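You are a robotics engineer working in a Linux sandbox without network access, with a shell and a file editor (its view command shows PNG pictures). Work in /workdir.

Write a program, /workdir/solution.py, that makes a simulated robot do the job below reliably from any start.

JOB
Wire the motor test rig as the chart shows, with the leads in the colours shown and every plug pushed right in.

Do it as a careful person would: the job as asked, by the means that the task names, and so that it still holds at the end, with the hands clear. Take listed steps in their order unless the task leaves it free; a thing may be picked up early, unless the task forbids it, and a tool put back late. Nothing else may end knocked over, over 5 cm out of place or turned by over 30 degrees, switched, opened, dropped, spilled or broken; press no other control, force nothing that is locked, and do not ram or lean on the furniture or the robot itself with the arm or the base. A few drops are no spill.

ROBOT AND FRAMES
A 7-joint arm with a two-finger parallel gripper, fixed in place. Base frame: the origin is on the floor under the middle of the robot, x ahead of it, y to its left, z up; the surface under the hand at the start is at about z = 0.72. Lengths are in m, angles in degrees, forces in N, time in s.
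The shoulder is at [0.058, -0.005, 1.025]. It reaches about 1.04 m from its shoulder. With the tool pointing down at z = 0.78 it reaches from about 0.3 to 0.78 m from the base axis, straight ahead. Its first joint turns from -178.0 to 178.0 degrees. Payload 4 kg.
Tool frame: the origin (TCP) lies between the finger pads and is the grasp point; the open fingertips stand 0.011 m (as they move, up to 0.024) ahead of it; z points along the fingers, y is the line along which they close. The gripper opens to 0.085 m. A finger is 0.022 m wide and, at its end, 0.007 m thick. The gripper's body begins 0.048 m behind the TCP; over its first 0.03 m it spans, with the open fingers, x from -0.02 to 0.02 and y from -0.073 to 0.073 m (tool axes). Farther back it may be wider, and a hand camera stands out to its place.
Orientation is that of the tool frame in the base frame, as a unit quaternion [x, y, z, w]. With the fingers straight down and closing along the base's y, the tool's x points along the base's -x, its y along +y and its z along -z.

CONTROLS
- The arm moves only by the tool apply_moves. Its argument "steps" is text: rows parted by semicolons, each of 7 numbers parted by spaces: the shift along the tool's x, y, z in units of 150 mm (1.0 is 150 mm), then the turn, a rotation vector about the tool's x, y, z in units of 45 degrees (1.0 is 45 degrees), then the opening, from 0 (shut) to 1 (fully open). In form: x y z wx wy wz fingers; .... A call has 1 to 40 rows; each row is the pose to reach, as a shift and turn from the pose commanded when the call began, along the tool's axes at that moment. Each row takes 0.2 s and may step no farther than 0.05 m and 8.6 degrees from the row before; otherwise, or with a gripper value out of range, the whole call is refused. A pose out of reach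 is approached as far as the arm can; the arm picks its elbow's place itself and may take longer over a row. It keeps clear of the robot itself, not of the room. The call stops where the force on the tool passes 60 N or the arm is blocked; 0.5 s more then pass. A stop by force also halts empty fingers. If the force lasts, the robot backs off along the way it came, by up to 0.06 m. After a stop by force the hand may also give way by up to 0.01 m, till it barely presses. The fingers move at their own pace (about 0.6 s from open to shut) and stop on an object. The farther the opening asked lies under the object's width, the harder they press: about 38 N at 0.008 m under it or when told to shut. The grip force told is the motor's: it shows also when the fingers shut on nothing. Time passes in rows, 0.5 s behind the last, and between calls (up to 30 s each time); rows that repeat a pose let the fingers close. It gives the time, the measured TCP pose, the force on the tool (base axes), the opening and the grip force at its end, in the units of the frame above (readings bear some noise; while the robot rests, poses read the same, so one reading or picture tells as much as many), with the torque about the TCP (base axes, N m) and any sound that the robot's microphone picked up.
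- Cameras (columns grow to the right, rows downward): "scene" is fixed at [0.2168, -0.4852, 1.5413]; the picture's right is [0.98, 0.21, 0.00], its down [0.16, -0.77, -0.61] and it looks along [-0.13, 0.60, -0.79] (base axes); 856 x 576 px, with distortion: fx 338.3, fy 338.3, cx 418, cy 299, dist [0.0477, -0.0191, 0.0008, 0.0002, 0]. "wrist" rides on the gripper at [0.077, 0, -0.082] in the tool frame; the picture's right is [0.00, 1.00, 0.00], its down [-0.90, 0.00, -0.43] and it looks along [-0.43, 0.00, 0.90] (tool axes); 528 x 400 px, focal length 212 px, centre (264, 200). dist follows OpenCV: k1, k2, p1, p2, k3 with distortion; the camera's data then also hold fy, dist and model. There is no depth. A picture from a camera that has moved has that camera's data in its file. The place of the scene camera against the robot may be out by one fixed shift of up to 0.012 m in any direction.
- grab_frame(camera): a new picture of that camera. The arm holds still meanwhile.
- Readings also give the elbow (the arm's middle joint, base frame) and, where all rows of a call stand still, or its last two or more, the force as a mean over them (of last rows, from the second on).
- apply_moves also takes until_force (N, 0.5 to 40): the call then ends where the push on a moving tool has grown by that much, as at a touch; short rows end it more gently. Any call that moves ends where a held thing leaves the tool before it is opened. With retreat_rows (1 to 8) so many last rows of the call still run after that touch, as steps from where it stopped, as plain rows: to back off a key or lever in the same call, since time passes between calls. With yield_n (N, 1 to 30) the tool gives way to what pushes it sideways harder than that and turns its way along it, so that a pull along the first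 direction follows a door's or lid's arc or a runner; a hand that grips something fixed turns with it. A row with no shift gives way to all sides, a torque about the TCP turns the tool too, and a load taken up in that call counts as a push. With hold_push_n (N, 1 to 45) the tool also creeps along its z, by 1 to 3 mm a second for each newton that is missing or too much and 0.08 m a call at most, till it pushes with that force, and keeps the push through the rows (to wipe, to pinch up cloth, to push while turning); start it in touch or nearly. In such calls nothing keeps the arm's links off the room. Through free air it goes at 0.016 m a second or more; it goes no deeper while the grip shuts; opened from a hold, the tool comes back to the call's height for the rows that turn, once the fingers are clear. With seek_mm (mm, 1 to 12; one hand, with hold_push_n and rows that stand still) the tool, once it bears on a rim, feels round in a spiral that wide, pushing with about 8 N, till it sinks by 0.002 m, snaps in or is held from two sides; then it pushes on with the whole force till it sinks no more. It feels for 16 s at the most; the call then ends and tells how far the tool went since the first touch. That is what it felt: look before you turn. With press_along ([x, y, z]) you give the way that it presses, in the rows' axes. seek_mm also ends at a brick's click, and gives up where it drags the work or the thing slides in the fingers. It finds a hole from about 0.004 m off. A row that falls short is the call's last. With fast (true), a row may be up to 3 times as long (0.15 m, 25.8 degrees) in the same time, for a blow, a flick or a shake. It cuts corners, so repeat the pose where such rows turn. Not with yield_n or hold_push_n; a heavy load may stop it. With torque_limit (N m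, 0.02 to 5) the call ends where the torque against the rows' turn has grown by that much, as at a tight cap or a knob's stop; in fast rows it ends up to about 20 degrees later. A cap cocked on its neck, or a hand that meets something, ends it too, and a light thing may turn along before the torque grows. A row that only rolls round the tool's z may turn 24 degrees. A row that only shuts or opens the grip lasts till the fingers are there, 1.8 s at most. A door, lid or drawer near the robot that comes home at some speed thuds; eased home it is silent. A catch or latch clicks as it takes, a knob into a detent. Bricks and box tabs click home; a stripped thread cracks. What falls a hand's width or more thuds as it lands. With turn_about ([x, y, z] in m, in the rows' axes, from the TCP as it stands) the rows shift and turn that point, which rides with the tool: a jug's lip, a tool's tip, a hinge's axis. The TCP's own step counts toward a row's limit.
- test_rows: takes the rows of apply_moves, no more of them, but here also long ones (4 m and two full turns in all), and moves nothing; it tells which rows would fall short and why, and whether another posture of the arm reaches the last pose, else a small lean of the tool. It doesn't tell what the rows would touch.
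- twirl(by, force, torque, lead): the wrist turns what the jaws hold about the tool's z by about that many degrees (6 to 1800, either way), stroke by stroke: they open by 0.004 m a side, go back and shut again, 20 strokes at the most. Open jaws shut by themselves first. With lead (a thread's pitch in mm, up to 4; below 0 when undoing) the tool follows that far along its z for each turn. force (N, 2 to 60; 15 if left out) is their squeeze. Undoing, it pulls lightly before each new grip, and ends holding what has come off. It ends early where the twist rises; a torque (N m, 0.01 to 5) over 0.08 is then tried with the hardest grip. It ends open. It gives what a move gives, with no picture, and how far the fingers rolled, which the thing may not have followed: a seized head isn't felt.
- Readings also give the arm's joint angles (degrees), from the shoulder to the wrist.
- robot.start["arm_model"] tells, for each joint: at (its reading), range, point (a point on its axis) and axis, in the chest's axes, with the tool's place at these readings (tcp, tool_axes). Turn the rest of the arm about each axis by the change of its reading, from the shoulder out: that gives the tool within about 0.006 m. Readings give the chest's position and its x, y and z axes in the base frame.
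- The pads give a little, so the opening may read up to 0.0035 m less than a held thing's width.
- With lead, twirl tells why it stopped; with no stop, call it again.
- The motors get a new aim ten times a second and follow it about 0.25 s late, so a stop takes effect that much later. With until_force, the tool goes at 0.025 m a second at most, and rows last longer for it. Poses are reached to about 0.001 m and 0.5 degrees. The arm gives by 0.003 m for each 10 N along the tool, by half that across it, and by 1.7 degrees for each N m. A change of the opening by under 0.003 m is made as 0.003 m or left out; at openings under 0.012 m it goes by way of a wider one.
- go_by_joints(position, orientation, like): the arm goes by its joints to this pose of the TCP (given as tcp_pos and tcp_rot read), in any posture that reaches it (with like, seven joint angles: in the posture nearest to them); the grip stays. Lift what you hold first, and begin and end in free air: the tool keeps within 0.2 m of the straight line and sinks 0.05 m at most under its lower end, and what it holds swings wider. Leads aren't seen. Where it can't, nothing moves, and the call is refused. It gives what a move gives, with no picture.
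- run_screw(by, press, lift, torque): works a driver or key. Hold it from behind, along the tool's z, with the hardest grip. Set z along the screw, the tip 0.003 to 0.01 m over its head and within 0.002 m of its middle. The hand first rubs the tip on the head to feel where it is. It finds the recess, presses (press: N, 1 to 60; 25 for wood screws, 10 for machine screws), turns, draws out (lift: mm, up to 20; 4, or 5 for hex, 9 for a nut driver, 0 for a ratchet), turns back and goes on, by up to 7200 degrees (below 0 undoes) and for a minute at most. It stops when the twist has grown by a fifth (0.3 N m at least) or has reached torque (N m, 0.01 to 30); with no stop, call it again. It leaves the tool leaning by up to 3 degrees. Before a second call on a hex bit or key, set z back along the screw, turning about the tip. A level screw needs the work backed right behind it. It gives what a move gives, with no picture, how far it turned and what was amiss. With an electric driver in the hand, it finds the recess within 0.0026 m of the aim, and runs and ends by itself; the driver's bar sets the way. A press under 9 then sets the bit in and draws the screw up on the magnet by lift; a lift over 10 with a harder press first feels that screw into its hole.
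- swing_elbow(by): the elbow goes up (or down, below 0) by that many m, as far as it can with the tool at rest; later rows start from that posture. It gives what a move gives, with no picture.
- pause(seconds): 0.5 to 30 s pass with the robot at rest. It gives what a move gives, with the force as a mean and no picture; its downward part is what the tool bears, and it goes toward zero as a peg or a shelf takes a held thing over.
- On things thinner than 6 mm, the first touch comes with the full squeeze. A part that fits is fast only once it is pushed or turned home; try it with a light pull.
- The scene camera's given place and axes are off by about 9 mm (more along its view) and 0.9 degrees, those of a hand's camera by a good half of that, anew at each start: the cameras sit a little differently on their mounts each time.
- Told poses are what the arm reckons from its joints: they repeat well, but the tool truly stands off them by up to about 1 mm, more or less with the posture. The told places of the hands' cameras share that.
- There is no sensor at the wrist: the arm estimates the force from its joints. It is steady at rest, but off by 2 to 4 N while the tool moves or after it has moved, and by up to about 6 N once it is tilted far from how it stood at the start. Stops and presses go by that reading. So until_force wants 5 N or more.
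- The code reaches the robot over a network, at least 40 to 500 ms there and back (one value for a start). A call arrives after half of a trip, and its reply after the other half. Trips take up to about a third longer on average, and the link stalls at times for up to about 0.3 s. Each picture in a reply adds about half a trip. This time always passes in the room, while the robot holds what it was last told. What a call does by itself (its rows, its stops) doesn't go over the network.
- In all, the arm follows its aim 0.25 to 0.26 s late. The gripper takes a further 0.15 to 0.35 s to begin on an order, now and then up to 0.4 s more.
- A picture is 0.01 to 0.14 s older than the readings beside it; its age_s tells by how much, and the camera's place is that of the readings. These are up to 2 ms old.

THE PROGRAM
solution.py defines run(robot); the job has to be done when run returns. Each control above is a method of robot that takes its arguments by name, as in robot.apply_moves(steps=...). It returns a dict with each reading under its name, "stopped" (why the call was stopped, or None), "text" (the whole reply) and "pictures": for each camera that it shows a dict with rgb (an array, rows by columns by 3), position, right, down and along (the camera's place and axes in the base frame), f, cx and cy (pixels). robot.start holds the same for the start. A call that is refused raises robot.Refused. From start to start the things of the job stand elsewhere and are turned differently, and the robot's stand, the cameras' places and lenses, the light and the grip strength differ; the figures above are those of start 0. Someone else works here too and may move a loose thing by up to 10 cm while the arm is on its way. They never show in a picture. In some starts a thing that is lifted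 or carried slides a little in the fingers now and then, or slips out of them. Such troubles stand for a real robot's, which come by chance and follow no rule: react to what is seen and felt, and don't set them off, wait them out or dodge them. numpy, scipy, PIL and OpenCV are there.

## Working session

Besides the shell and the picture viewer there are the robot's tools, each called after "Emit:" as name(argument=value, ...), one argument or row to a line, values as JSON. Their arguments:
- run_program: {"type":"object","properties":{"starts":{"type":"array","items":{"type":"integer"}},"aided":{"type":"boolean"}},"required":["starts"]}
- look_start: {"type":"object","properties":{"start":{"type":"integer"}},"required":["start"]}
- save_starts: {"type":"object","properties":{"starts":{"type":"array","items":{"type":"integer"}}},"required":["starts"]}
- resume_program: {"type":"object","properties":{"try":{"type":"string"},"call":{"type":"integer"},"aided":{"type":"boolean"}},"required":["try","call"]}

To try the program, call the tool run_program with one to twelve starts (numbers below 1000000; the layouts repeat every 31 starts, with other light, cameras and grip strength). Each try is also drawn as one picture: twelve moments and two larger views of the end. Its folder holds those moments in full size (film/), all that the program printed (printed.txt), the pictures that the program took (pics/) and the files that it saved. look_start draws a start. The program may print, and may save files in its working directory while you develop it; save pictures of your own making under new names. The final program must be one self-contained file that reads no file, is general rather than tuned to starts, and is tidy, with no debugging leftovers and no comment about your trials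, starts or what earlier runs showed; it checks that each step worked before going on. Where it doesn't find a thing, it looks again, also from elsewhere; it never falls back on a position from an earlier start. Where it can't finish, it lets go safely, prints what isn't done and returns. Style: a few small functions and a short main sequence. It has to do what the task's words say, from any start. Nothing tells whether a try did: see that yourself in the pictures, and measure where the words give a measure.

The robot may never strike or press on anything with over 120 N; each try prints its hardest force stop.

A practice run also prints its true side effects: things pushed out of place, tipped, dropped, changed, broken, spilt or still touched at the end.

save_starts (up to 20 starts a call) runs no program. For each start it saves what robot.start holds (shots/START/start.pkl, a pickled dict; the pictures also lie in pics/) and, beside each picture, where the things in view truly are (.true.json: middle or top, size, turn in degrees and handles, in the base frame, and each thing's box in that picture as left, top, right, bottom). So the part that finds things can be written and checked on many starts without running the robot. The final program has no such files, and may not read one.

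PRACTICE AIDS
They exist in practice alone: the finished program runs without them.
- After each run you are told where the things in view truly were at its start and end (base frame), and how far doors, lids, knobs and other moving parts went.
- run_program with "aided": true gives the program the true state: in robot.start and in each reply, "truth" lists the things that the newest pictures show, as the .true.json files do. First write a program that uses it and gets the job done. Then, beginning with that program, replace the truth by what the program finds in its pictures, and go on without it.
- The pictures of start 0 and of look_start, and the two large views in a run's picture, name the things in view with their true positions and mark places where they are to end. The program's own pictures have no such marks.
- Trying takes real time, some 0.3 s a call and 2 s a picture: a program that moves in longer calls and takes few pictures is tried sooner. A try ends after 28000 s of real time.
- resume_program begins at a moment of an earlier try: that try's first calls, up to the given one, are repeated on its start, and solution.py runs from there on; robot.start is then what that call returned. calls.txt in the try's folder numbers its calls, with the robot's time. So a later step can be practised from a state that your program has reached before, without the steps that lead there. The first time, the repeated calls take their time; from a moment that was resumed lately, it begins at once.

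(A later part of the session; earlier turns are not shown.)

```bash
cd /workdir; cat > m2.py <<'E'
import json,cv2,numpy as np,sys,pickle
np.set_printoptions(precision=3,suppress=True,linewidth=200)
ims=[]
for s in range(31):
    t=json.load(open(f'shots/{s}/pics/000_scene.true.json'))['things']
    d=pickle.load(open(f'shots/{s}/start.pkl','rb'))
    pl=[x for x in t if 'plug' in x['name']]
    P=np.array([x['centre'] for x in pl])
    b=[x for x in t if 'board' in x['name']]
    yaw=pl[0]['yaw']
    w=d['pictures']['wrist']
    print(s,len(pl),P.mean(0),set(x['yaw'] for x in pl),'tcp',d['tcp_pos'],d['tcp_rot'],'sh',d['chest position'][2],d['arm_model']['point'][1],'wf',w['f'],w['cx'],w['cy'],np.array(w['position'])-d['tcp_pos'],w['along'],w.get('dist'),b[0]['centre'] if b else '', d['joint angles'])
E
python m2.py
```

```text
0 10 [0.531 0.231 0.746] {48.0} tcp [0.4399, 0.134, 1.1134] [0.0, 1.0, 0.0, 0.0] sh 1.0247 [0.058, -0.005, 0.0] wf 212.1 264.0 200.0 [-0.077 -0.     0.082] [ 0.43  -0.001 -0.903] None [0.587, 0.27, 0.787] [-21.8, 21.5, -61.5, 78.9, 18.8, 90.5, 142.2]
1 10 [0.451 0.169 0.746] {46.0} tcp [0.1789, 0.3313, 1.1358] [0.0, 1.0, 0.0, 0.0] sh 1.0249 [0.0651, -0.0018, 0.0] wf 212.1 264.0 200.0 [-0.077 -0.     0.082] [ 0.43   0.001 -0.903] None  [70.2, 5.1, 0.2, 84.6, 0.0, 90.3, 110.0]
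2 10 [0.361 0.261 0.746] {49.0} tcp [0.2985, 0.3007, 1.1099] [0.0, 1.0, 0.0, 0.0] sh 1.0249 [0.0642, -0.0034, 0.0] wf 212.1 264.0 200.0 [-0.077  0.     0.082] [ 0.43   0.001 -0.903] None [0.417, 0.301, 0.787] [50.7, 9.6, -0.8, 84.0, 0.1, 86.3, 128.5]
3 10 [0.45  0.166 0.746] {46.0} tcp [0.4503, 0.092, 1.0361] [0.002, 1.0, -0.001, 0.0] sh 1.0249 [0.0571, -0.0046, 0.0] wf 212.1 264.0 200.0 [-0.077  0.     0.082] [ 0.431 -0.003 -0.902] None [0.508, 0.203, 0.787] [-32.2, 27.5, -68.8, 91.2, 26.0, 79.4, 140.4]
4 10 [0.534 0.163 0.746] {51.0} tcp [0.2278, 0.3602, 1.1154] [0.0, 1.0, 0.0, 0.0] sh 1.0248 [0.0648, -0.0023, 0.0] wf 212.1 264.0 200.0 [-0.077  0.     0.082] [ 0.43  -0.001 -0.903] None  [64.3, 11.4, -0.6, 80.8, 0.2, 87.8, 115.0]
5 10 [0.476 0.281 0.746] {46.0} tcp [0.4493, -0.0007, 1.1071] [0.0, 1.0, 0.0, 0.0] sh 1.025 [0.0558, -0.0034, 0.0] wf 212.1 264.0 200.0 [-0.077  0.     0.082] [ 0.432  0.    -0.902] None  [-50.5, 31.1, -85.8, 82.1, 31.2, 94.5, 148.1]
6 10 [0.484 0.351 0.746] {45.0} tcp [0.4505, 0.0944, 1.0716] [-0.003, 1.0, -0.001, 0.001] sh 1.0249 [0.0572, -0.0046, 0.0] wf 212.1 264.0 200.0 [-0.077 -0.001  0.082] [ 0.433  0.001 -0.901] None  [-30.9, 24.6, -66.8, 86.0, 22.7, 84.3, 144.1]
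7 10 [0.486 0.14  0.746] {46.0} tcp [0.4269, 0.0196, 1.1009] [0.0, 1.0, 0.0, 0.0] sh 1.0247 [0.0558, -0.0033, 0.0] wf 212.1 264.0 200.0 [-0.077  0.     0.082] [ 0.431 -0.001 -0.902] None [0.544, 0.177, 0.787] [-51.5, 34.6, -95.7, 86.8, 34.6, 95.8, 138.6]
8 10 [0.442 0.327 0.746] {48.0, 47.0} tcp [0.4762, 0.0755, 1.0628] [0.0, 1.0, 0.0, 0.001] sh 1.0248 [0.057, -0.0045, 0.0] wf 212.1 264.0 200.0 [-0.078  0.     0.081] [ 0.432 -0.002 -0.902] None  [-33.8, 33.0, -75.7, 83.4, 32.0, 87.8, 139.4]
9 10 [0.426 0.343 0.746] {48.0} tcp [0.0565, 0.456, 1.0648] [0.0, 1.0, 0.001, 0.001] sh 1.0247 [0.0654, 0.0001, 0.0] wf 212.1 264.0 200.0 [-0.077 -0.     0.082] [ 0.43   0.001 -0.903] None  [90.9, 20.1, 0.8, 78.3, -0.1, 81.6, 89.9]
10 10 [0.53  0.161 0.746] {47.0} tcp [0.3717, 0.0575, 1.1311] [0.0, 1.0, 0.0, 0.0] sh 1.0247 [0.0554, -0.0028, 0.0] wf 212.1 264.0 200.0 [-0.077  0.     0.082] [ 0.43   0.001 -0.903] None  [-58.6, 24.0, -99.6, 89.0, 23.7, 94.8, 140.2]
11 10 [0.446 0.247 0.746] {49.0} tcp [0.1133, 0.4053, 1.0475] [0.0, 1.0, -0.001, 0.0] sh 1.0246 [0.0653, -0.001, 0.0] wf 212.1 264.0 200.0 [-0.077  0.001  0.082] [ 0.431 -0.001 -0.902] None  [79.7, 14.5, -3.5, 89.4, 0.9, 76.3, 96.7]
12 10 [0.497 0.192 0.746] {48.0, 47.0} tcp [0.1484, 0.3458, 1.0933] [-0.001, 1.0, 0.0, 0.0] sh 1.0248 [0.0652, -0.0014, 0.0] wf 212.1 264.0 200.0 [-0.077 -0.001  0.082] [ 0.43   0.001 -0.903] None  [75.0, 6.2, -0.5, 91.2, 0.0, 82.6, 104.7]
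13 10 [0.357 0.26  0.746] {47.0} tcp [0.2837, 0.3619, 1.0641] [0.0, 1.0, 0.0, 0.0] sh 1.0248 [0.0645, -0.0029, 0.0] wf 212.1 264.0 200.0 [-0.079  0.     0.081] [ 0.43  -0.001 -0.903] None [0.414, 0.298, 0.787] [56.8, 16.1, -1.7, 84.1, 0.5, 79.8, 121.4]
14 10 [0.444 0.318 0.746] {43.0} tcp [0.3994, 0.2277, 1.1209] [0.0, 1.0, 0.0, 0.0] sh 1.0248 [0.0621, -0.0049, 0.0] wf 212.1 264.0 200.0 [-0.077  0.     0.082] [ 0.43   0.    -0.903] None [0.504, 0.352, 0.787] [23.2, 13.7, -14.1, 77.5, 3.3, 89.3, 143.1]
15 10 [0.519 0.245 0.746] {45.0} tcp [0.3652, 0.2794, 1.0362] [0.0, 1.0, 0.0, 0.0] sh 1.0247 [0.0632, -0.0043, 0.0] wf 212.1 264.0 200.0 [-0.077  0.     0.082] [ 0.431 -0.001 -0.902] None [0.578, 0.281, 0.787] [36.3, 15.6, -8.0, 90.2, 2.2, 74.3, 135.5]
16 10 [0.519 0.245 0.746] {45.0} tcp [0.1503, 0.345, 1.1178] [0.001, 1.0, 0.0, 0.0] sh 1.0248 [0.0652, -0.0014, 0.0] wf 212.1 264.0 200.0 [-0.077  0.     0.082] [ 0.43  -0.002 -0.903] None  [74.8, 5.8, -0.4, 87.1, 0.1, 87.1, 104.8]
17 10 [0.516 0.252 0.746] {48.0} tcp [0.4389, -0.0295, 1.0609] [0.001, 1.0, 0.0, 0.001] sh 1.0247 [0.0647, 0.0026, 0.0] wf 212.1 264.0 200.0 [-0.077  0.     0.082] [ 0.432 -0.002 -0.902] None  [118.7, -40.5, 80.0, 94.3, 39.9, 93.2, 140.9]
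18 10 [0.415 0.282 0.746] {49.0} tcp [0.0628, 0.4557, 1.0327] [0.0, 1.0, -0.001, 0.001] sh 1.0248 [0.0654, -0.0002, 0.0] wf 212.1 264.0 200.0 [-0.077  0.     0.082] [ 0.432 -0.002 -0.902] None  [87.9, 21.1, -2.4, 82.8, 1.0, 76.2, 89.6]
19 10 [0.493 0.194 0.746] {43.0, 44.0} tcp [0.391, 0.2318, 1.1408] [0.0, 1.0, 0.0, 0.0] sh 1.025 [0.0624, -0.0048, 0.0] wf 212.1 264.0 200.0 [-0.077  0.     0.082] [ 0.43   0.001 -0.903] None [0.552, 0.229, 0.787] [26.5, 12.8, -11.1, 74.7, 2.4, 92.7, 142.7]
20 10 [0.407 0.286 0.746] {47.0} tcp [0.4595, -0.0192, 1.1045] [0.0, 1.0, 0.0, 0.0] sh 1.0248 [0.0642, -0.0033, 0.0] wf 212.1 264.0 200.0 [-0.077 -0.     0.082] [ 0.43   0.    -0.903] None  [51.5, 32.9, 95.1, 83.9, -33.1, 97.8, -140.4]
21 10 [0.455 0.24  0.746] {49.0} tcp [0.4605, -0.0146, 1.0342] [0.001, 1.0, 0.0, 0.001] sh 1.0249 [0.0642, -0.0033, 0.0] wf 212.1 264.0 200.0 [-0.077 -0.     0.082] [ 0.432 -0.001 -0.902] None [0.51, 0.28, 0.787] [52.3, 36.4, 92.7, 94.8, -36.5, 87.7, -137.4]
22 10 [0.443 0.175 0.746] {46.0} tcp [0.4597, -0.0307, 1.0735] [-0.001, 1.0, -0.002, 0.001] sh 1.0247 [0.0641, -0.0034, 0.0] wf 212.1 264.0 200.0 [-0.077  0.     0.082] [ 0.431 -0.002 -0.902] None [0.501, 0.211, 0.787] [50.4, 33.9, 93.7, 89.0, -33.8, 92.7, -137.8]
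23 10 [0.513 0.317 0.746] {46.0} tcp [0.4572, -0.05, 1.0633] [0.0, 1.0, 0.0, 0.0] sh 1.0249 [0.064, -0.0036, 0.0] wf 212.1 264.0 200.0 [-0.077 -0.     0.082] [ 0.43   0.001 -0.903] None  [47.5, 33.5, 92.3, 90.6, -33.5, 90.7, -135.3]
24 10 [0.483 0.346 0.746] {46.0} tcp [0.3489, 0.2996, 1.077] [0.001, 1.0, 0.0, 0.0] sh 1.0248 [0.0637, -0.0039, 0.0] wf 212.1 264.0 200.0 [-0.077  0.     0.082] [ 0.43  -0.001 -0.903] None [0.541, 0.382, 0.787] [43.2, 14.6, -3.5, 83.8, 0.8, 81.7, 133.2]
25 10 [0.534 0.223 0.746] {44.0, 45.0} tcp [0.4592, 0.023, 1.0397] [0.0, 1.0, 0.0, 0.0] sh 1.0249 [0.0563, -0.0039, 0.0] wf 212.1 264.0 200.0 [-0.077  0.     0.082] [ 0.429 -0.001 -0.903] None [0.593, 0.258, 0.787] [-43.3, 28.5, -71.6, 90.8, 27.3, 80.6, 149.3]
26 10 [0.381 0.235 0.746] {44.0} tcp [0.111, 0.3596, 1.1378] [0.0, 1.0, 0.0, 0.0] sh 1.0249 [0.0653, -0.0008, 0.0] wf 212.1 264.0 200.0 [-0.075  0.     0.08 ] [ 0.431 -0.    -0.902] None  [81.1, 6.7, -0.7, 82.5, 0.1, 90.8, 98.2]
27 10 [0.442 0.251 0.746] {48.0, 49.0} tcp [0.3377, 0.2776, 1.0727] [-0.001, 1.0, 0.001, 0.001] sh 1.0247 [0.0638, -0.0038, 0.0] wf 212.1 264.0 200.0 [-0.077 -0.001  0.082] [ 0.432  0.003 -0.902] None [0.498, 0.29, 0.787] [44.8, 11.3, 0.0, 88.8, 0.0, 79.7, 135.3]
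28 10 [0.429 0.259 0.746] {43.0} tcp [0.1137, 0.4043, 1.1243] [0.0, 1.0, 0.0, -0.001] sh 1.0248 [0.0654, -0.0004, 0.0] wf 212.1 264.0 200.0 [-0.076 -0.     0.082] [ 0.428  0.001 -0.904] None  [85.7, 12.7, 4.7, 77.5, -1.1, 89.8, 98.9]
29 10 [0.483 0.21  0.746] {45.0} tcp [0.1646, 0.3384, 1.0924] [-0.001, 1.0, 0.0, 0.0] sh 1.0249 [0.0651, -0.0017, 0.0] wf 212.1 264.0 200.0 [-0.076 -0.001  0.082] [ 0.43   0.    -0.903] None  [72.1, 5.8, -0.6, 91.8, 0.0, 82.4, 107.4]
30 10 [0.407 0.215 0.746] {43.0} tcp [0.4499, -0.096, 1.0526] [0.001, 1.0, 0.0, 0.0] sh 1.0246 [0.0617, -0.0051, 0.0] wf 212.1 264.0 200.0 [-0.077  0.001  0.082] [ 0.431 -0.    -0.902] None  [17.9, 14.9, 41.7, 91.3, -10.0, 77.6, -155.1]
```

```bash
cd /workdir; cat > m3.py <<'E'
import json,cv2,numpy as np,sys,pickle
np.set_printoptions(precision=3,suppress=True,linewidth=250)
def proj(p,X):
    R=np.array([p['right'],p['down'],p['along']]);c=(X-p['position'])@R.T
    x=c[...,0]/c[...,2];y=c[...,1]/c[...,2]
    if 'dist' in p:
        k1,k2,p1,p2,k3=p['dist'];r=x*x+y*y;s=1+k1*r+k2*r*r+k3*r**3
        x,y=x*s+2*p1*x*y+p2*(r+2*x*x),y*s+p1*(r+2*y*y)+2*p2*x*y
    return np.stack([p['f']*x+p['cx'],p.get('fy',p['f'])*y+p['cy']],-1)
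tiles=[]
for s in range(31):
    t=json.load(open(f'shots/{s}/pics/000_scene.true.json'))['things']
    d=pickle.load(open(f'shots/{s}/start.pkl','rb'))
    pl=[x for x in t if 'plug' in x['name']]
    P=np.array([x['centre'] for x in pl])
    v=P[7]-P[4]; v[2]=0; v/=np.linalg.norm(v); u=np.array([v[1],-v[0],0])
    o=P.mean(0)
    Q=(P-o)@np.array([u,v]).T
    if s<4 or s>27: print(s,np.degrees(np.arctan2(v[1],v[0])).round(1),Q.T)
    b=[x for x in t if 'board' in x['name']]
    if b: print(s,(np.array(b[0]['centre'])-o)@np.array([u,v]).T)
    p=d['pictures']['scene']
    a,bb=np.meshgrid(np.linspace(-.36,.36,380),np.linspace(0,.40,210)[::-1])
    X=o+a[...,None]*u+(0.30+bb[...,None]*0.4)*v+ (bb[...,None]*0.9)*np.array([0,0,1])
    m=proj(p,X).astype(np.float32)
    im=cv2.remap(p['rgb'][...,::-1].copy(),m[...,0],m[...,1],cv2.INTER_CUBIC)
    cv2.putText(im,str(s),(2,15),0,.6,(0,0,255),2)
    tiles.append(im)
tiles+= [tiles[0]*0]*4
cv2.imwrite('v/a.png',np.vstack([np.hstack(tiles[i*5:i*5+5]) for i in range(7)]))
E
python m3.py
```

```text
0 48.4 [[-0.064 -0.064  0.095  0.096 -0.063 -0.064 -0.064 -0.063  0.095  0.096]
 [-0.006  0.036 -0.08  -0.038 -0.08  -0.038  0.068  0.109 -0.006  0.036]]
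0 [0.016 0.066]
1 46.3 [[-0.064 -0.064  0.096  0.095 -0.064 -0.064 -0.063 -0.064  0.095  0.096]
 [-0.006  0.035 -0.081 -0.038 -0.081 -0.038  0.068  0.11  -0.006  0.036]]
2 48.6 [[-0.063 -0.064  0.095  0.096 -0.064 -0.063 -0.063 -0.064  0.095  0.095]
 [-0.006  0.036 -0.08  -0.038 -0.08  -0.038  0.068  0.109 -0.006  0.036]]
2 [0.016 0.067]
3 46.1 [[-0.064 -0.064  0.095  0.095 -0.064 -0.063 -0.064 -0.064  0.095  0.095]
 [-0.006  0.036 -0.08  -0.038 -0.081 -0.038  0.068  0.11  -0.006  0.035]]
3 [0.016 0.067]
7 [0.016 0.067]
13 [0.016 0.067]
14 [0.016 0.067]
15 [0.016 0.067]
19 [0.016 0.067]
21 [0.016 0.066]
22 [0.017 0.067]
24 [0.016 0.066]
25 [0.016 0.066]
27 [0.016 0.067]
28 43.3 [[-0.064 -0.064  0.096  0.095 -0.064 -0.064 -0.063 -0.064  0.095  0.096]
 [-0.006  0.035 -0.08  -0.038 -0.08  -0.038  0.068  0.11  -0.006  0.035]]
29 45.0 [[-0.064 -0.064  0.096  0.095 -0.064 -0.064 -0.064 -0.064  0.096  0.096]
 [-0.006  0.035 -0.08  -0.038 -0.081 -0.038  0.068  0.11  -0.006  0.036]]
30 43.3 [[-0.064 -0.064  0.096  0.096 -0.064 -0.064 -0.064 -0.064  0.095  0.096]
 [-0.006  0.036 -0.081 -0.038 -0.08  -0.038  0.068  0.109 -0.006  0.036]]
```

View /workdir/v/a.png

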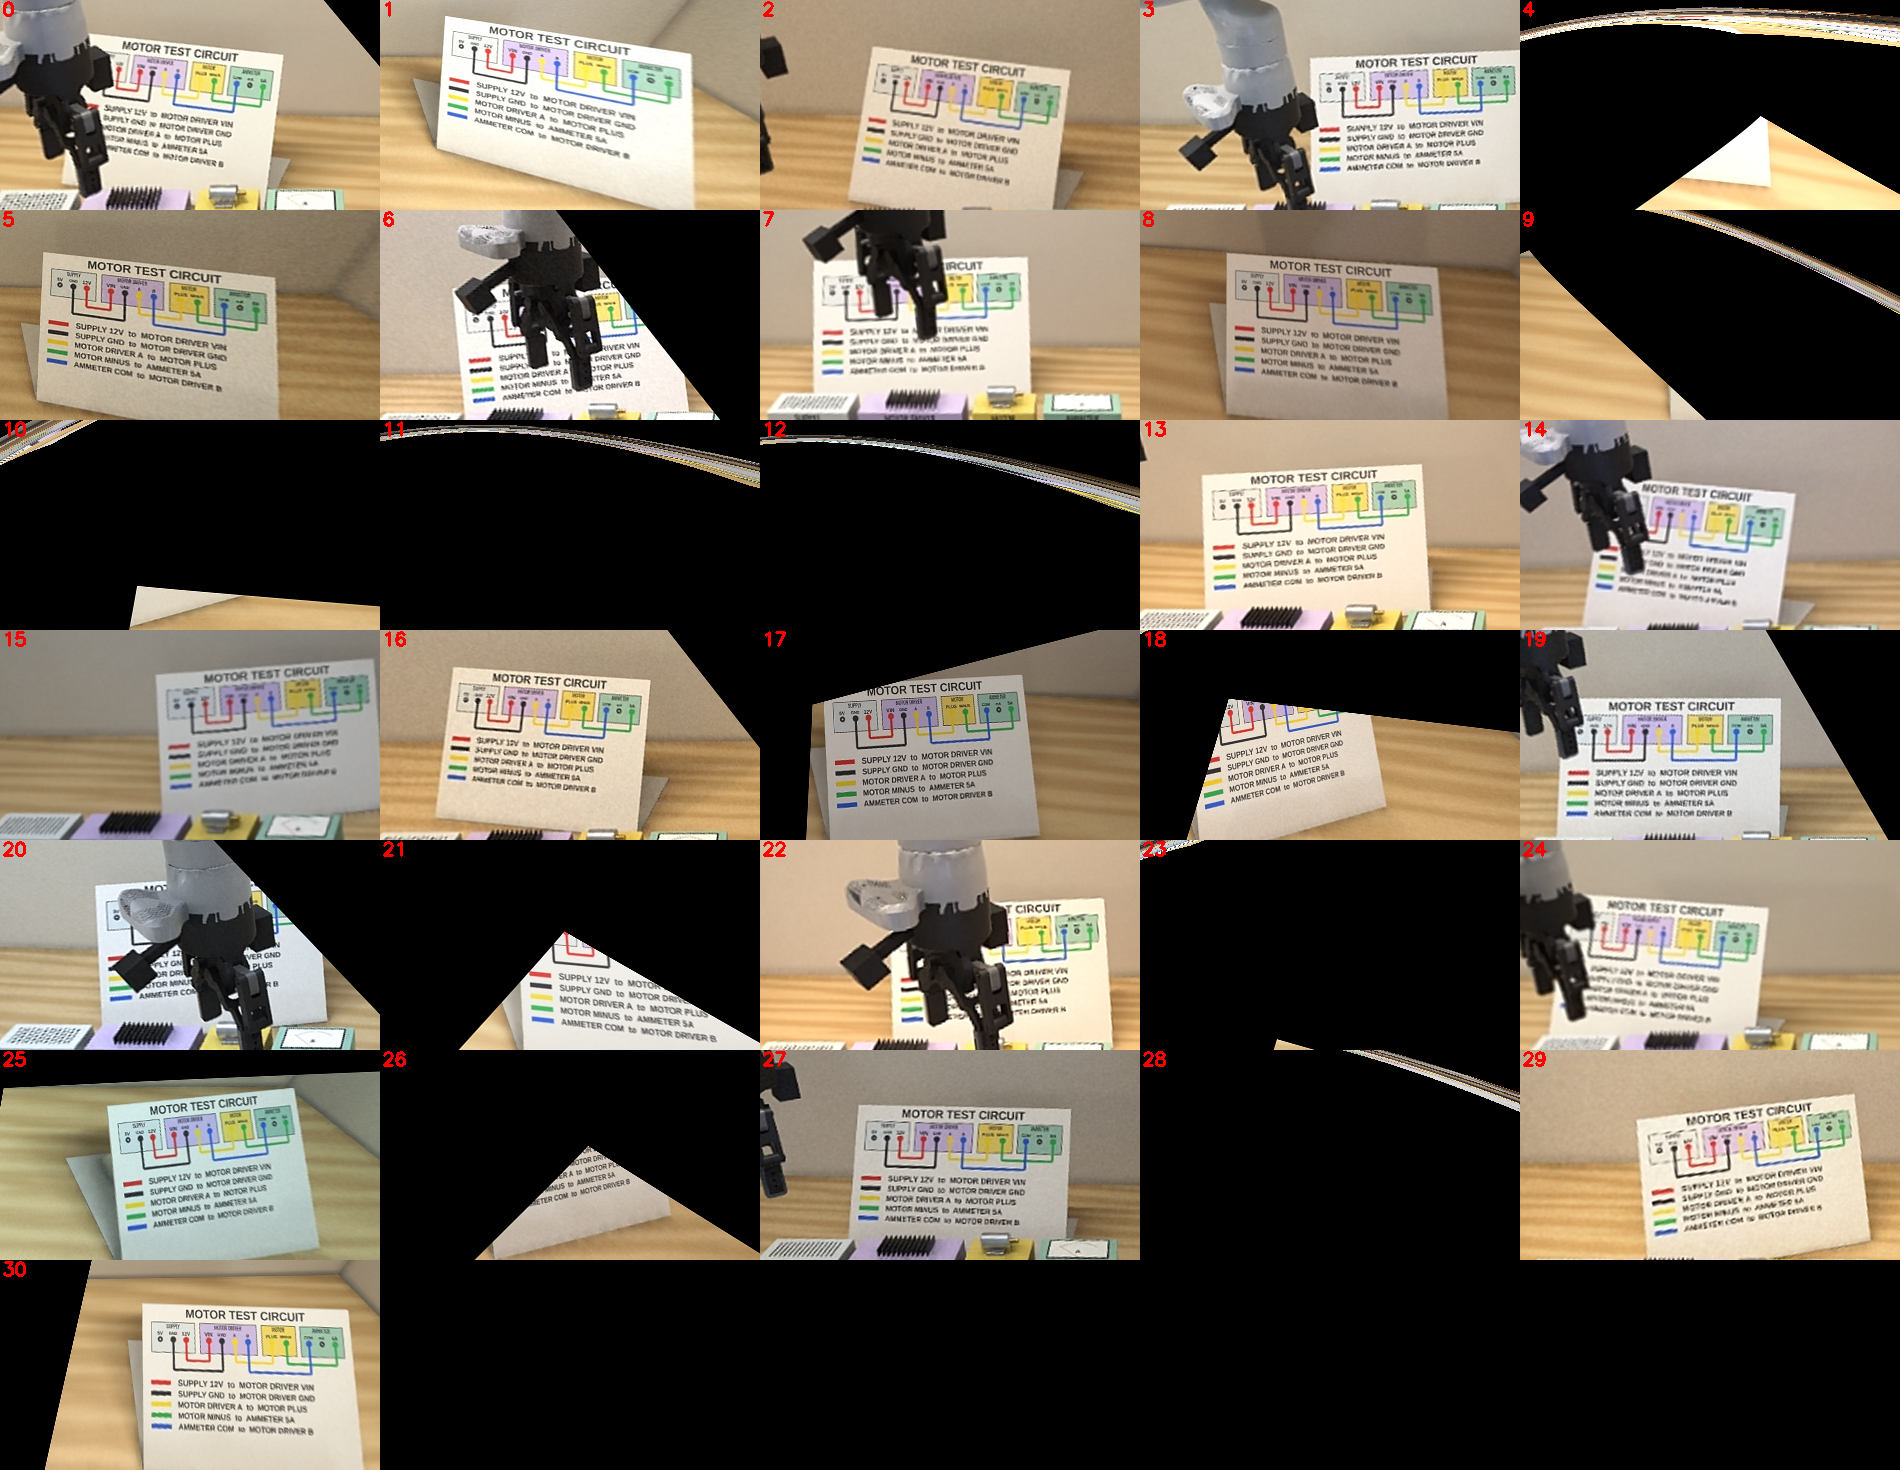

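```bash
cd /workdir; mkdir -p dev; cat > dev/lib0.py <<'E'
import numpy as np, cv2, pickle, time
from scipy.spatial.transform import Rotation as Rot
np.set_printoptions(precision=4,suppress=True,linewidth=200)
UP=np.array([0,0,1.])
def unit(v):
    v=np.asarray(v,float); return v/np.linalg.norm(v)
def tool_axes(heading,lean):
    """tool x toward the heading (rad), fingers tipped by lean (deg) from straight down toward it"""
    h=np.array([np.cos(heading),np.sin(heading),0]);a=np.radians(lean)
    z=h*np.sin(a)-UP*np.cos(a);x=h*np.cos(a)+UP*np.sin(a)
    return np.column_stack([x,np.cross(z,x),z])
class Arm:
    def __init__(s,robot):
        s.robot=robot;s.take(robot.start);s.grip=min(1,s.r['width']/0.085);s.shots=[]
    def take(s,r):
        s.r=r;s.p=np.array(r['tcp_pos']);s.R=Rot.from_quat(r['tcp_rot']).as_matrix();return r
    def rows(s,poses,grip):
        return ';'.join(' '.join('%.5f'%v for v in [*(s.R.T@(p-s.p)/0.15),*(Rot.from_matrix(s.R.T@R).as_rotvec(degrees=True)/45),grip]) for p,R in poses)
    def go(s,p,R=None,grip=None,step=0.04,turn=8,**kw):
        R=s.R if R is None else R
        if grip is not None:s.grip=grip/0.085
        w=Rot.from_matrix(s.R.T@R).as_rotvec()
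        n=int(max(1,np.ceil(np.linalg.norm(p-s.p)/step),np.ceil(np.degrees(np.linalg.norm(w))/turn)))
        poses=[(s.p+(p-s.p)*k/n,s.R@Rot.from_rotvec(w*k/n).as_matrix()) for k in range(1,n+1)]
        t=time.time()
        r=s.take(s.robot.apply_moves(steps=s.rows(poses,s.grip),**kw))
        print('go',n,'t',r['time'],'err',(s.p-p)*1000,np.degrees(Rot.from_matrix(s.R.T@R).magnitude()).round(2),'F',r['wrist_force'],'w',r['width'],r['gripper_force'],'q',r['joint angles'],r['stopped'],list(r['pictures']),'real %.1f'%(time.time()-t))
        return r
    def look(s,cam='wrist'):
        r=s.robot.grab_frame(camera=cam)
        d=dict(r['pictures'][cam]);d['p']=s.p.copy();d['R']=s.R.copy();d['truth']=r.get('truth');d['cam']=cam
        s.shots.append(d);return d
def board_truth(robot):
    P=np.array([x['centre'] for x in robot.start['truth'] if 'plug' in x['name']])
    v=P[7]-P[4];v[2]=0;v=unit(v);u=np.array([v[1],-v[0],0])
    o=P.mean(0)+0.016*u+0.0667*v;o[2]=0.739
    return o,np.column_stack([u,v,UP])
E
cat > dev/e1.py <<'E'
def run(robot):
    a=Arm(robot);o,B=board_truth(robot);hv=np.arctan2(B[1,1],B[0,1])
    W=lambda *x:o+B@np.array(x)
    a.go(W(0,-.1,.3),tool_axes(hv+np.pi/2,0))
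    print(a.r['text']); print(a.r.keys())
    a.look()
    a.go(W(0,-.1,.25),tool_axes(hv,20));a.look();a.look('scene')
    a.go(W(0,-.1,.25),tool_axes(hv,50));a.look()
    a.go(W(0,-.1,.25),tool_axes(hv,75));a.look()
    for u in(-.2,-.05,.1,.22):
        a.go(W(u,-.03,.06),tool_axes(hv,55));a.look()
    a.look('scene')
    a.go(W(.1,-.03,.12),tool_axes(hv,30));a.look()
    a.go(W(-.1,-.03,.12),tool_axes(hv,30));a.look()
    a.go(W(-.08,-.07,.12),tool_axes(hv-np.pi/2,30));a.look()
    a.go(W(-.08,-.07,.05),tool_axes(hv-np.pi/2,30));a.look();a.look('scene')
    a.go(W(-.08,-.07,.05),tool_axes(hv-np.pi/2,30),grip=0.03);a.look()
    a.go(W(-.08,-.07,.05),tool_axes(hv-np.pi/2,30),grip=0.013);a.look()
    a.go(W(-.08,-.07,.2),tool_axes(hv-np.pi/2,30))
    pickle.dump((o,B,a.shots),open('shots.pkl','wb'))
E
cat dev/lib0.py dev/e1.py > solution.py
```

```text
(no output)
```

Emit:
run_program(
  starts=[0],
  aided=true,
)

```text
start 0: the program ran to its end; ended at 29 s after 32 calls; force stops 0; side effects: none; picture: runs/004_start0/film.png
truly, at the start (base frame, m): red test lead middle [0.407, 0.361, 0.742]; red plug middle [0.479, 0.269, 0.746], turned 48.0 degrees; red plug middle [0.507, 0.3, 0.746], turned 48.0 degrees; black test lead middle [0.648, 0.047, 0.742]; black plug middle [0.549, 0.108, 0.746], turned 48.0 degrees; black plug middle [0.577, 0.139, 0.746], turned 48.0 degrees; yellow test lead middle [0.358, 0.305, 0.742]; yellow plug middle [0.43, 0.213, 0.746], turned 48.0 degrees; yellow plug middle [0.458, 0.245, 0.746], turned 48.0 degrees; green test lead middle [0.457, 0.416, 0.742]; green plug middle [0.528, 0.324, 0.746], turned 48.0 degrees; green plug middle [0.556, 0.355, 0.746], turned 48.0 degrees; blue test lead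 middle [0.697, 0.102, 0.742]; blue plug middle [0.598, 0.163, 0.746], turned 48.0 degrees; blue plug middle [0.626, 0.194, 0.746], turned 48.0 degrees; test rig board middle [0.587, 0.27, 0.787], turned -42.0 degrees
truly, at the end (base frame, m): red test lead middle [0.407, 0.361, 0.742]; red plug middle [0.479, 0.269, 0.746], turned 48.0 degrees; red plug middle [0.507, 0.3, 0.746], turned 48.0 degrees; black test lead middle [0.648, 0.047, 0.742]; black plug middle [0.549, 0.108, 0.746], turned 48.0 degrees; black plug middle [0.577, 0.139, 0.746], turned 48.0 degrees; yellow test lead middle [0.358, 0.305, 0.742]; yellow plug middle [0.43, 0.213, 0.746], turned 48.0 degrees; yellow plug middle [0.458, 0.245, 0.746], turned 48.0 degrees; green test lead middle [0.457, 0.416, 0.742]; green plug middle [0.528, 0.324, 0.746], turned 48.0 degrees; green plug middle [0.556, 0.355, 0.746], turned 48.0 degrees; blue test lead middle [0.697, 0.102, 0.742]; blue plug middle [0.598, 0.163, 0.746], turned 48.0 degrees; blue plug middle [0.626, 0.194, 0.746], turned 48.0 degrees; test rig board middle [0.587, 0.27, 0.787], turned -42.0 degrees
-1.2, 33.4, -44.5, 71.4, 23.0, 84.1, 97.7]
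elbow: [0.287, -0.012, 1.3789]
joints allow a turn about the tool's z of: [300.0, -100.0]
chest position: [0.0001, 0.0002, 1.0247]
chest axes: [[1.0, 0.0, 0.0], [0.0, 1.0, 0.0], [0.0, 0.0, 1.0]]
dict_keys(['stopped', 'text', 'time', 'tcp_pos', 'tcp_rot', 'wrist_force', 'wrist_torque', 'width', 'gripper_force', 'joint angles', 'elbow', "joints allow a turn about the tool's z of", 'chest position', 'chest axes', 'truth', 'pictures'])
go 12 t 4.9 err [ 1.3337 -0.4726  0.5   ] 0.36 F [-0.8, 0.8, 0.9] w 0.0853 0.0 q [-4.6, 20.4, -28.0, 99.0, 0.0, 44.8, 27.8] None [] real 1.1
go 4 t 6.7 err [-0.8663  0.1274 -0.2   ] 0.32 F [-1.3, -0.5, -0.9] w 0.0853 0.0 q [-47.1, 31.9, -69.6, 125.0, -20.7, 0.9, 61.6] None [] real 0.7
go 4 t 8.2 err [-0.3663  0.2274  0.1   ] 0.35 F [0.7, 0.9, -0.5] w 0.0853 0.0 q [-53.1, 68.2, -79.2, 139.2, 1.2, -33.4, 70.0] None [] real 0.7
go 8 t 11.0 err [ 0.1721  0.0262 -1.7   ] 0.15 F [0.4, -1.0, -0.6] w 0.0853 0.1 q [2.8, 79.7, -62.6, 138.1, -19.2, -77.8, 66.9] None [] real 1.1
go 4 t 13.2 err [-0.3265  0.6826  1.4   ] 0.15 F [-0.8, -0.2, -0.4] w 0.0853 0.1 q [-23.3, 74.5, -60.0, 129.9, -11.9, -46.0, 76.0] None [] real 0.9
go 4 t 14.7 err [-0.325  -1.2609 -0.1   ] 0.15 F [-0.4, -0.6, -0.4] w 0.0853 0.0 q [-37.0, 72.5, -57.3, 111.4, -7.5, -15.0, 80.2] None [] real 0.6
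go 3 t 16.8 err [ 0.7161 -0.7158  0.6   ] 0.29 F [-0.7, 1.4, 0.0] w 0.0853 0.0 q [-39.7, 73.9, -55.2, 91.6, -4.8, 5.7, 80.4] None [] real 0.9
go 4 t 18.8 err [-0.725   0.4391 -0.1   ] 0.29 F [-1.1, -0.5, -1.2] w 0.0853 0.0 q [-6.0, 41.2, -21.7, 96.5, -13.7, 21.4, 52.3] None [] real 0.6
go 5 t 20.4 err [-0.427  -0.7029  0.    ] 0.34 F [0.4, -1.6, 0.1] w 0.0853 0.1 q [20.1, 31.1, -14.5, 116.3, -18.6, 4.7, 36.1] None [] real 0.7
go 12 t 23.5 err [-0.3384 -0.5091  0.4   ] 0.56 F [-0.9, 0.3, -0.8] w 0.0853 0.0 q [91.2, 62.2, 77.0, 98.6, -38.6, 53.5, -52.6] None [] real 1.3
go 2 t 24.6 err [ 0.0616  0.4909 -1.    ] 0.42 F [-1.6, -0.7, 0.7] w 0.0853 0.0 q [89.1, 67.7, 70.8, 101.0, -45.8, 46.3, -50.7] None [] real 0.5
go 1 t 26.3 err [-0.1384  0.2909  0.3   ] 0.25 F [-1.3, -0.4, 0.1] w 0.0304 0.1 q [89.3, 68.0, 71.2, 100.6, -45.3, 47.0, -51.6] None [] real 0.6
go 1 t 27.7 err [-0.1384  0.3909  0.4   ] 0.41 F [-0.6, 0.4, 0.7] w 0.0133 0.2 q [89.0, 67.6, 70.9, 100.7, -45.4, 46.8, -50.8] None [] real 0.6
go 4 t 29.3 err [-0.3384 -0.2091  0.2   ] 0.1 F [-1.4, 1.1, -0.1] w 0.0133 0.1 q [92.7, 56.1, 83.5, 94.0, -33.0, 62.1, -51.9] None [] real 0.7
```

```bash
cd /workdir; ls runs/004_start0 runs/004_start0/*/; cat runs/004_start0/calls.txt | cut -c1-200 | head -8; cat > dev/mont.py <<'E'
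import sys,cv2,numpy as np
def mont(ims,cols,out,scale=1):
    ims=[cv2.resize(i,None,fx=scale,fy=scale,interpolation=cv2.INTER_CUBIC if scale>1 else cv2.INTER_AREA) for i in ims]
    h=max(i.shape[0] for i in ims);w=max(i.shape[1] for i in ims)
    rows=-(-len(ims)//cols);M=np.zeros((rows*h,cols*w,3),np.uint8)
    for k,i in enumerate(ims):M[k//cols*h:k//cols*h+i.shape[0],k%cols*w:k%cols*w+i.shape[1]]=i
    cv2.imwrite(out,M)
if __name__=='__main__':
    ims=[]
    for f in sys.argv[4:]:
        i=cv2.imread(f);cv2.putText(i,f.split('/')[-1][:3],(2,14),0,.5,(0,0,255),1);ims.append(i)
    mont(ims,int(sys.argv[2]),sys.argv[1],float(sys.argv[3]))
E
python dev/mont.py v/a.png 3 1 runs/004_start0/pics/*wrist.png
```

```text
runs/004_start0:
calls.txt
film
film.png
pics
printed.txt
shots.pkl
solution.py

runs/004_start0/film/:
00_0s.png
01_5s.png
02_5s.png
03_5s.png
04_11s.png
05_17s.png
06_17s.png
07_17s.png
08_24s.png
09_25s.png
10_25s.png
11_29s.png

runs/004_start0/pics/:
000_scene.json
000_scene.png
000_wrist.json
000_wrist.png
002_wrist.json
002_wrist.png
004_wrist.json
004_wrist.png
006_scene.json
006_scene.png
008_wrist.json
008_wrist.png
010_wrist.json
010_wrist.png
013_wrist.json
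013_wrist.png
015_wrist.json
015_wrist.png
017_wrist.json
017_wrist.png
020_wrist.json
020_wrist.png
021_scene.json
021_scene.png
023_wrist.json
023_wrist.png
025_wrist.json
025_wrist.png
028_wrist.json
028_wrist.png
030_wrist.json
030_wrist.png
031_scene.json
031_scene.png
033_wrist.json
033_wrist.png
035_wrist.json
035_wrist.png
1 1.8 s apply_moves
2 1.9 s grab_frame
3 4.9 s apply_moves
4 5.1 s grab_frame
5 5.2 s grab_frame
6 6.7 s apply_moves
7 6.8 s grab_frame
8 8.2 s apply_moves
```

View /workdir/v/a.png

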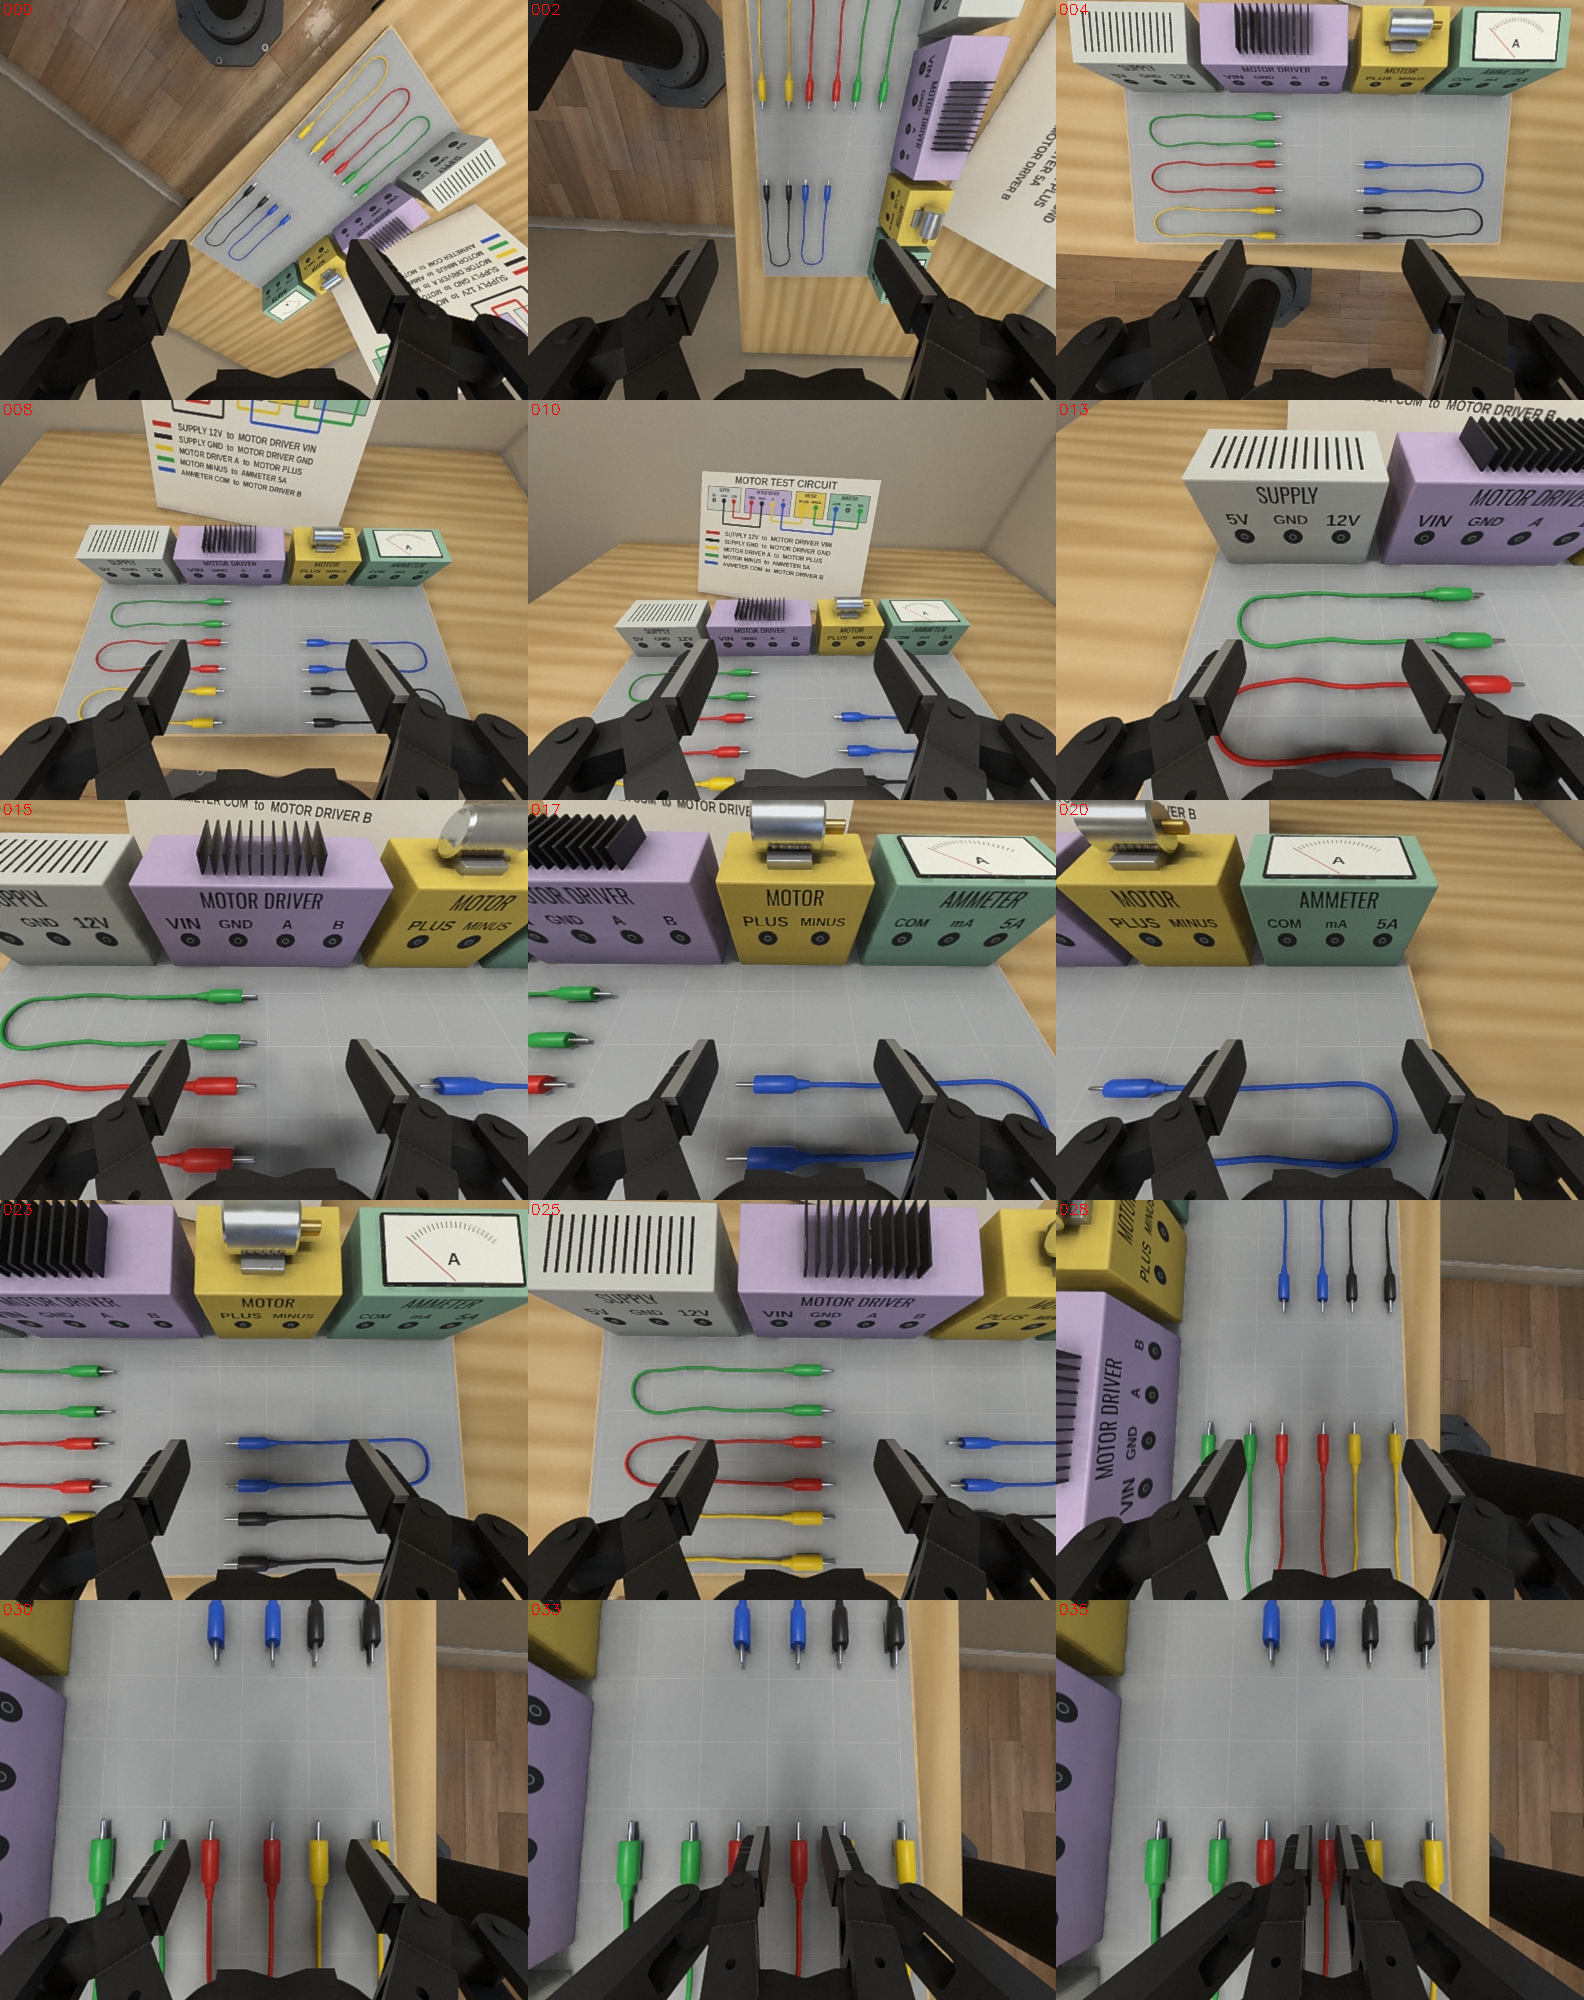

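View /workdir/runs/004_start0/film.png

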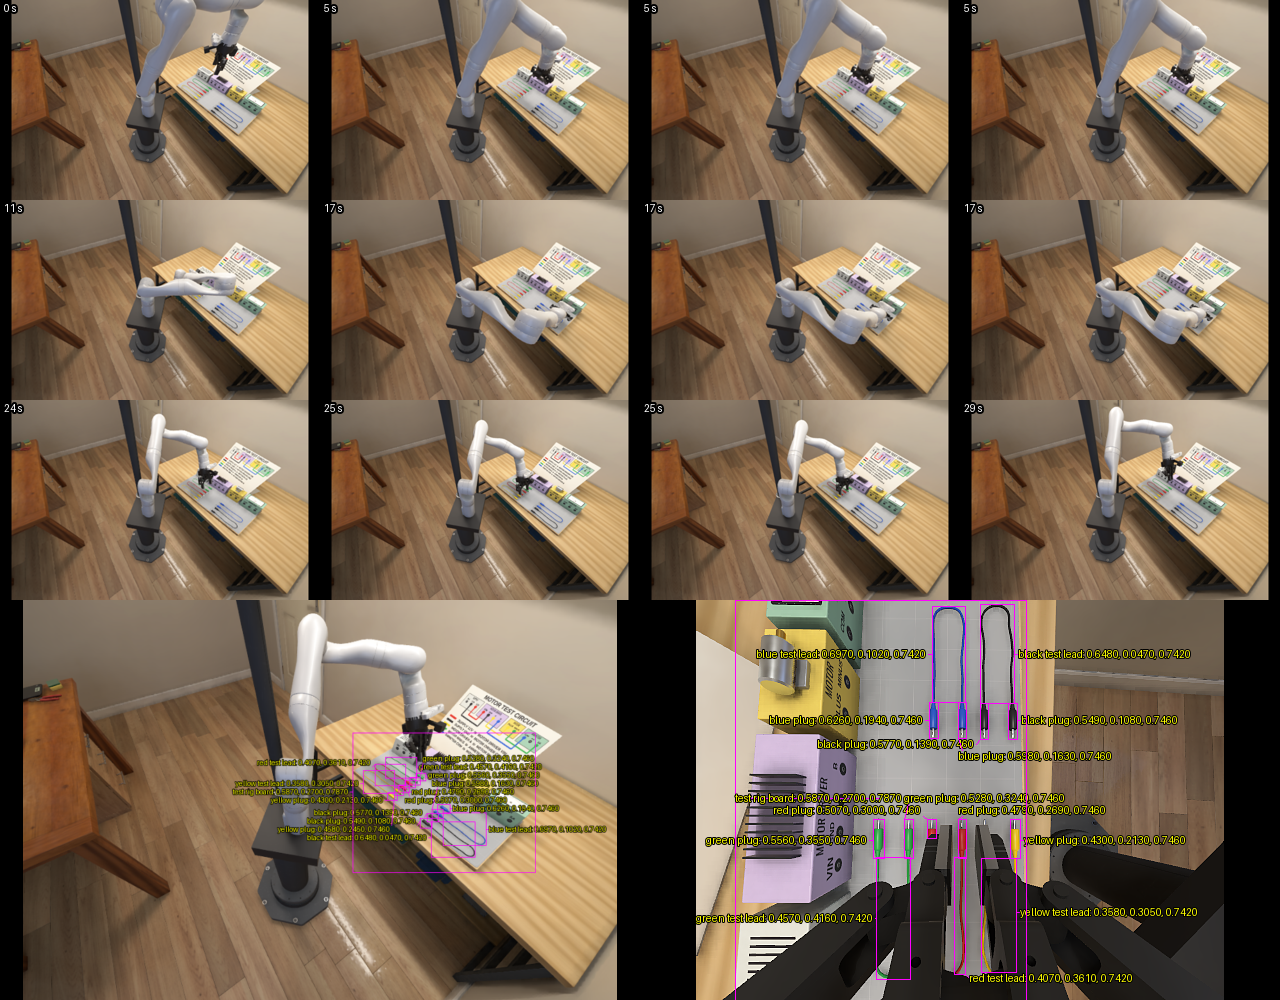

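```bash
cd /workdir; python - <<'E'
import cv2,numpy as np
a=cv2.imread('runs/004_start0/pics/017_wrist.png');b=cv2.imread('runs/004_start0/pics/030_wrist.png');c=cv2.imread('runs/004_start0/pics/035_wrist.png')
r=lambda i,s:cv2.resize(i,None,fx=s,fy=s,interpolation=cv2.INTER_CUBIC)
top=np.hstack([r(a[100:180,200:400],4),r(a[250:330,190:390],4)])
bot=np.hstack([r(b[200:330,180:380],4),r(c[200:330,170:370],4)])
cv2.imwrite('v/a.png',np.vstack([top,bot]))
E
python dev/mont.py v/b.png 2 1 runs/004_start0/pics/0[0-3][16]_scene.png
```

```text
(no output)
```

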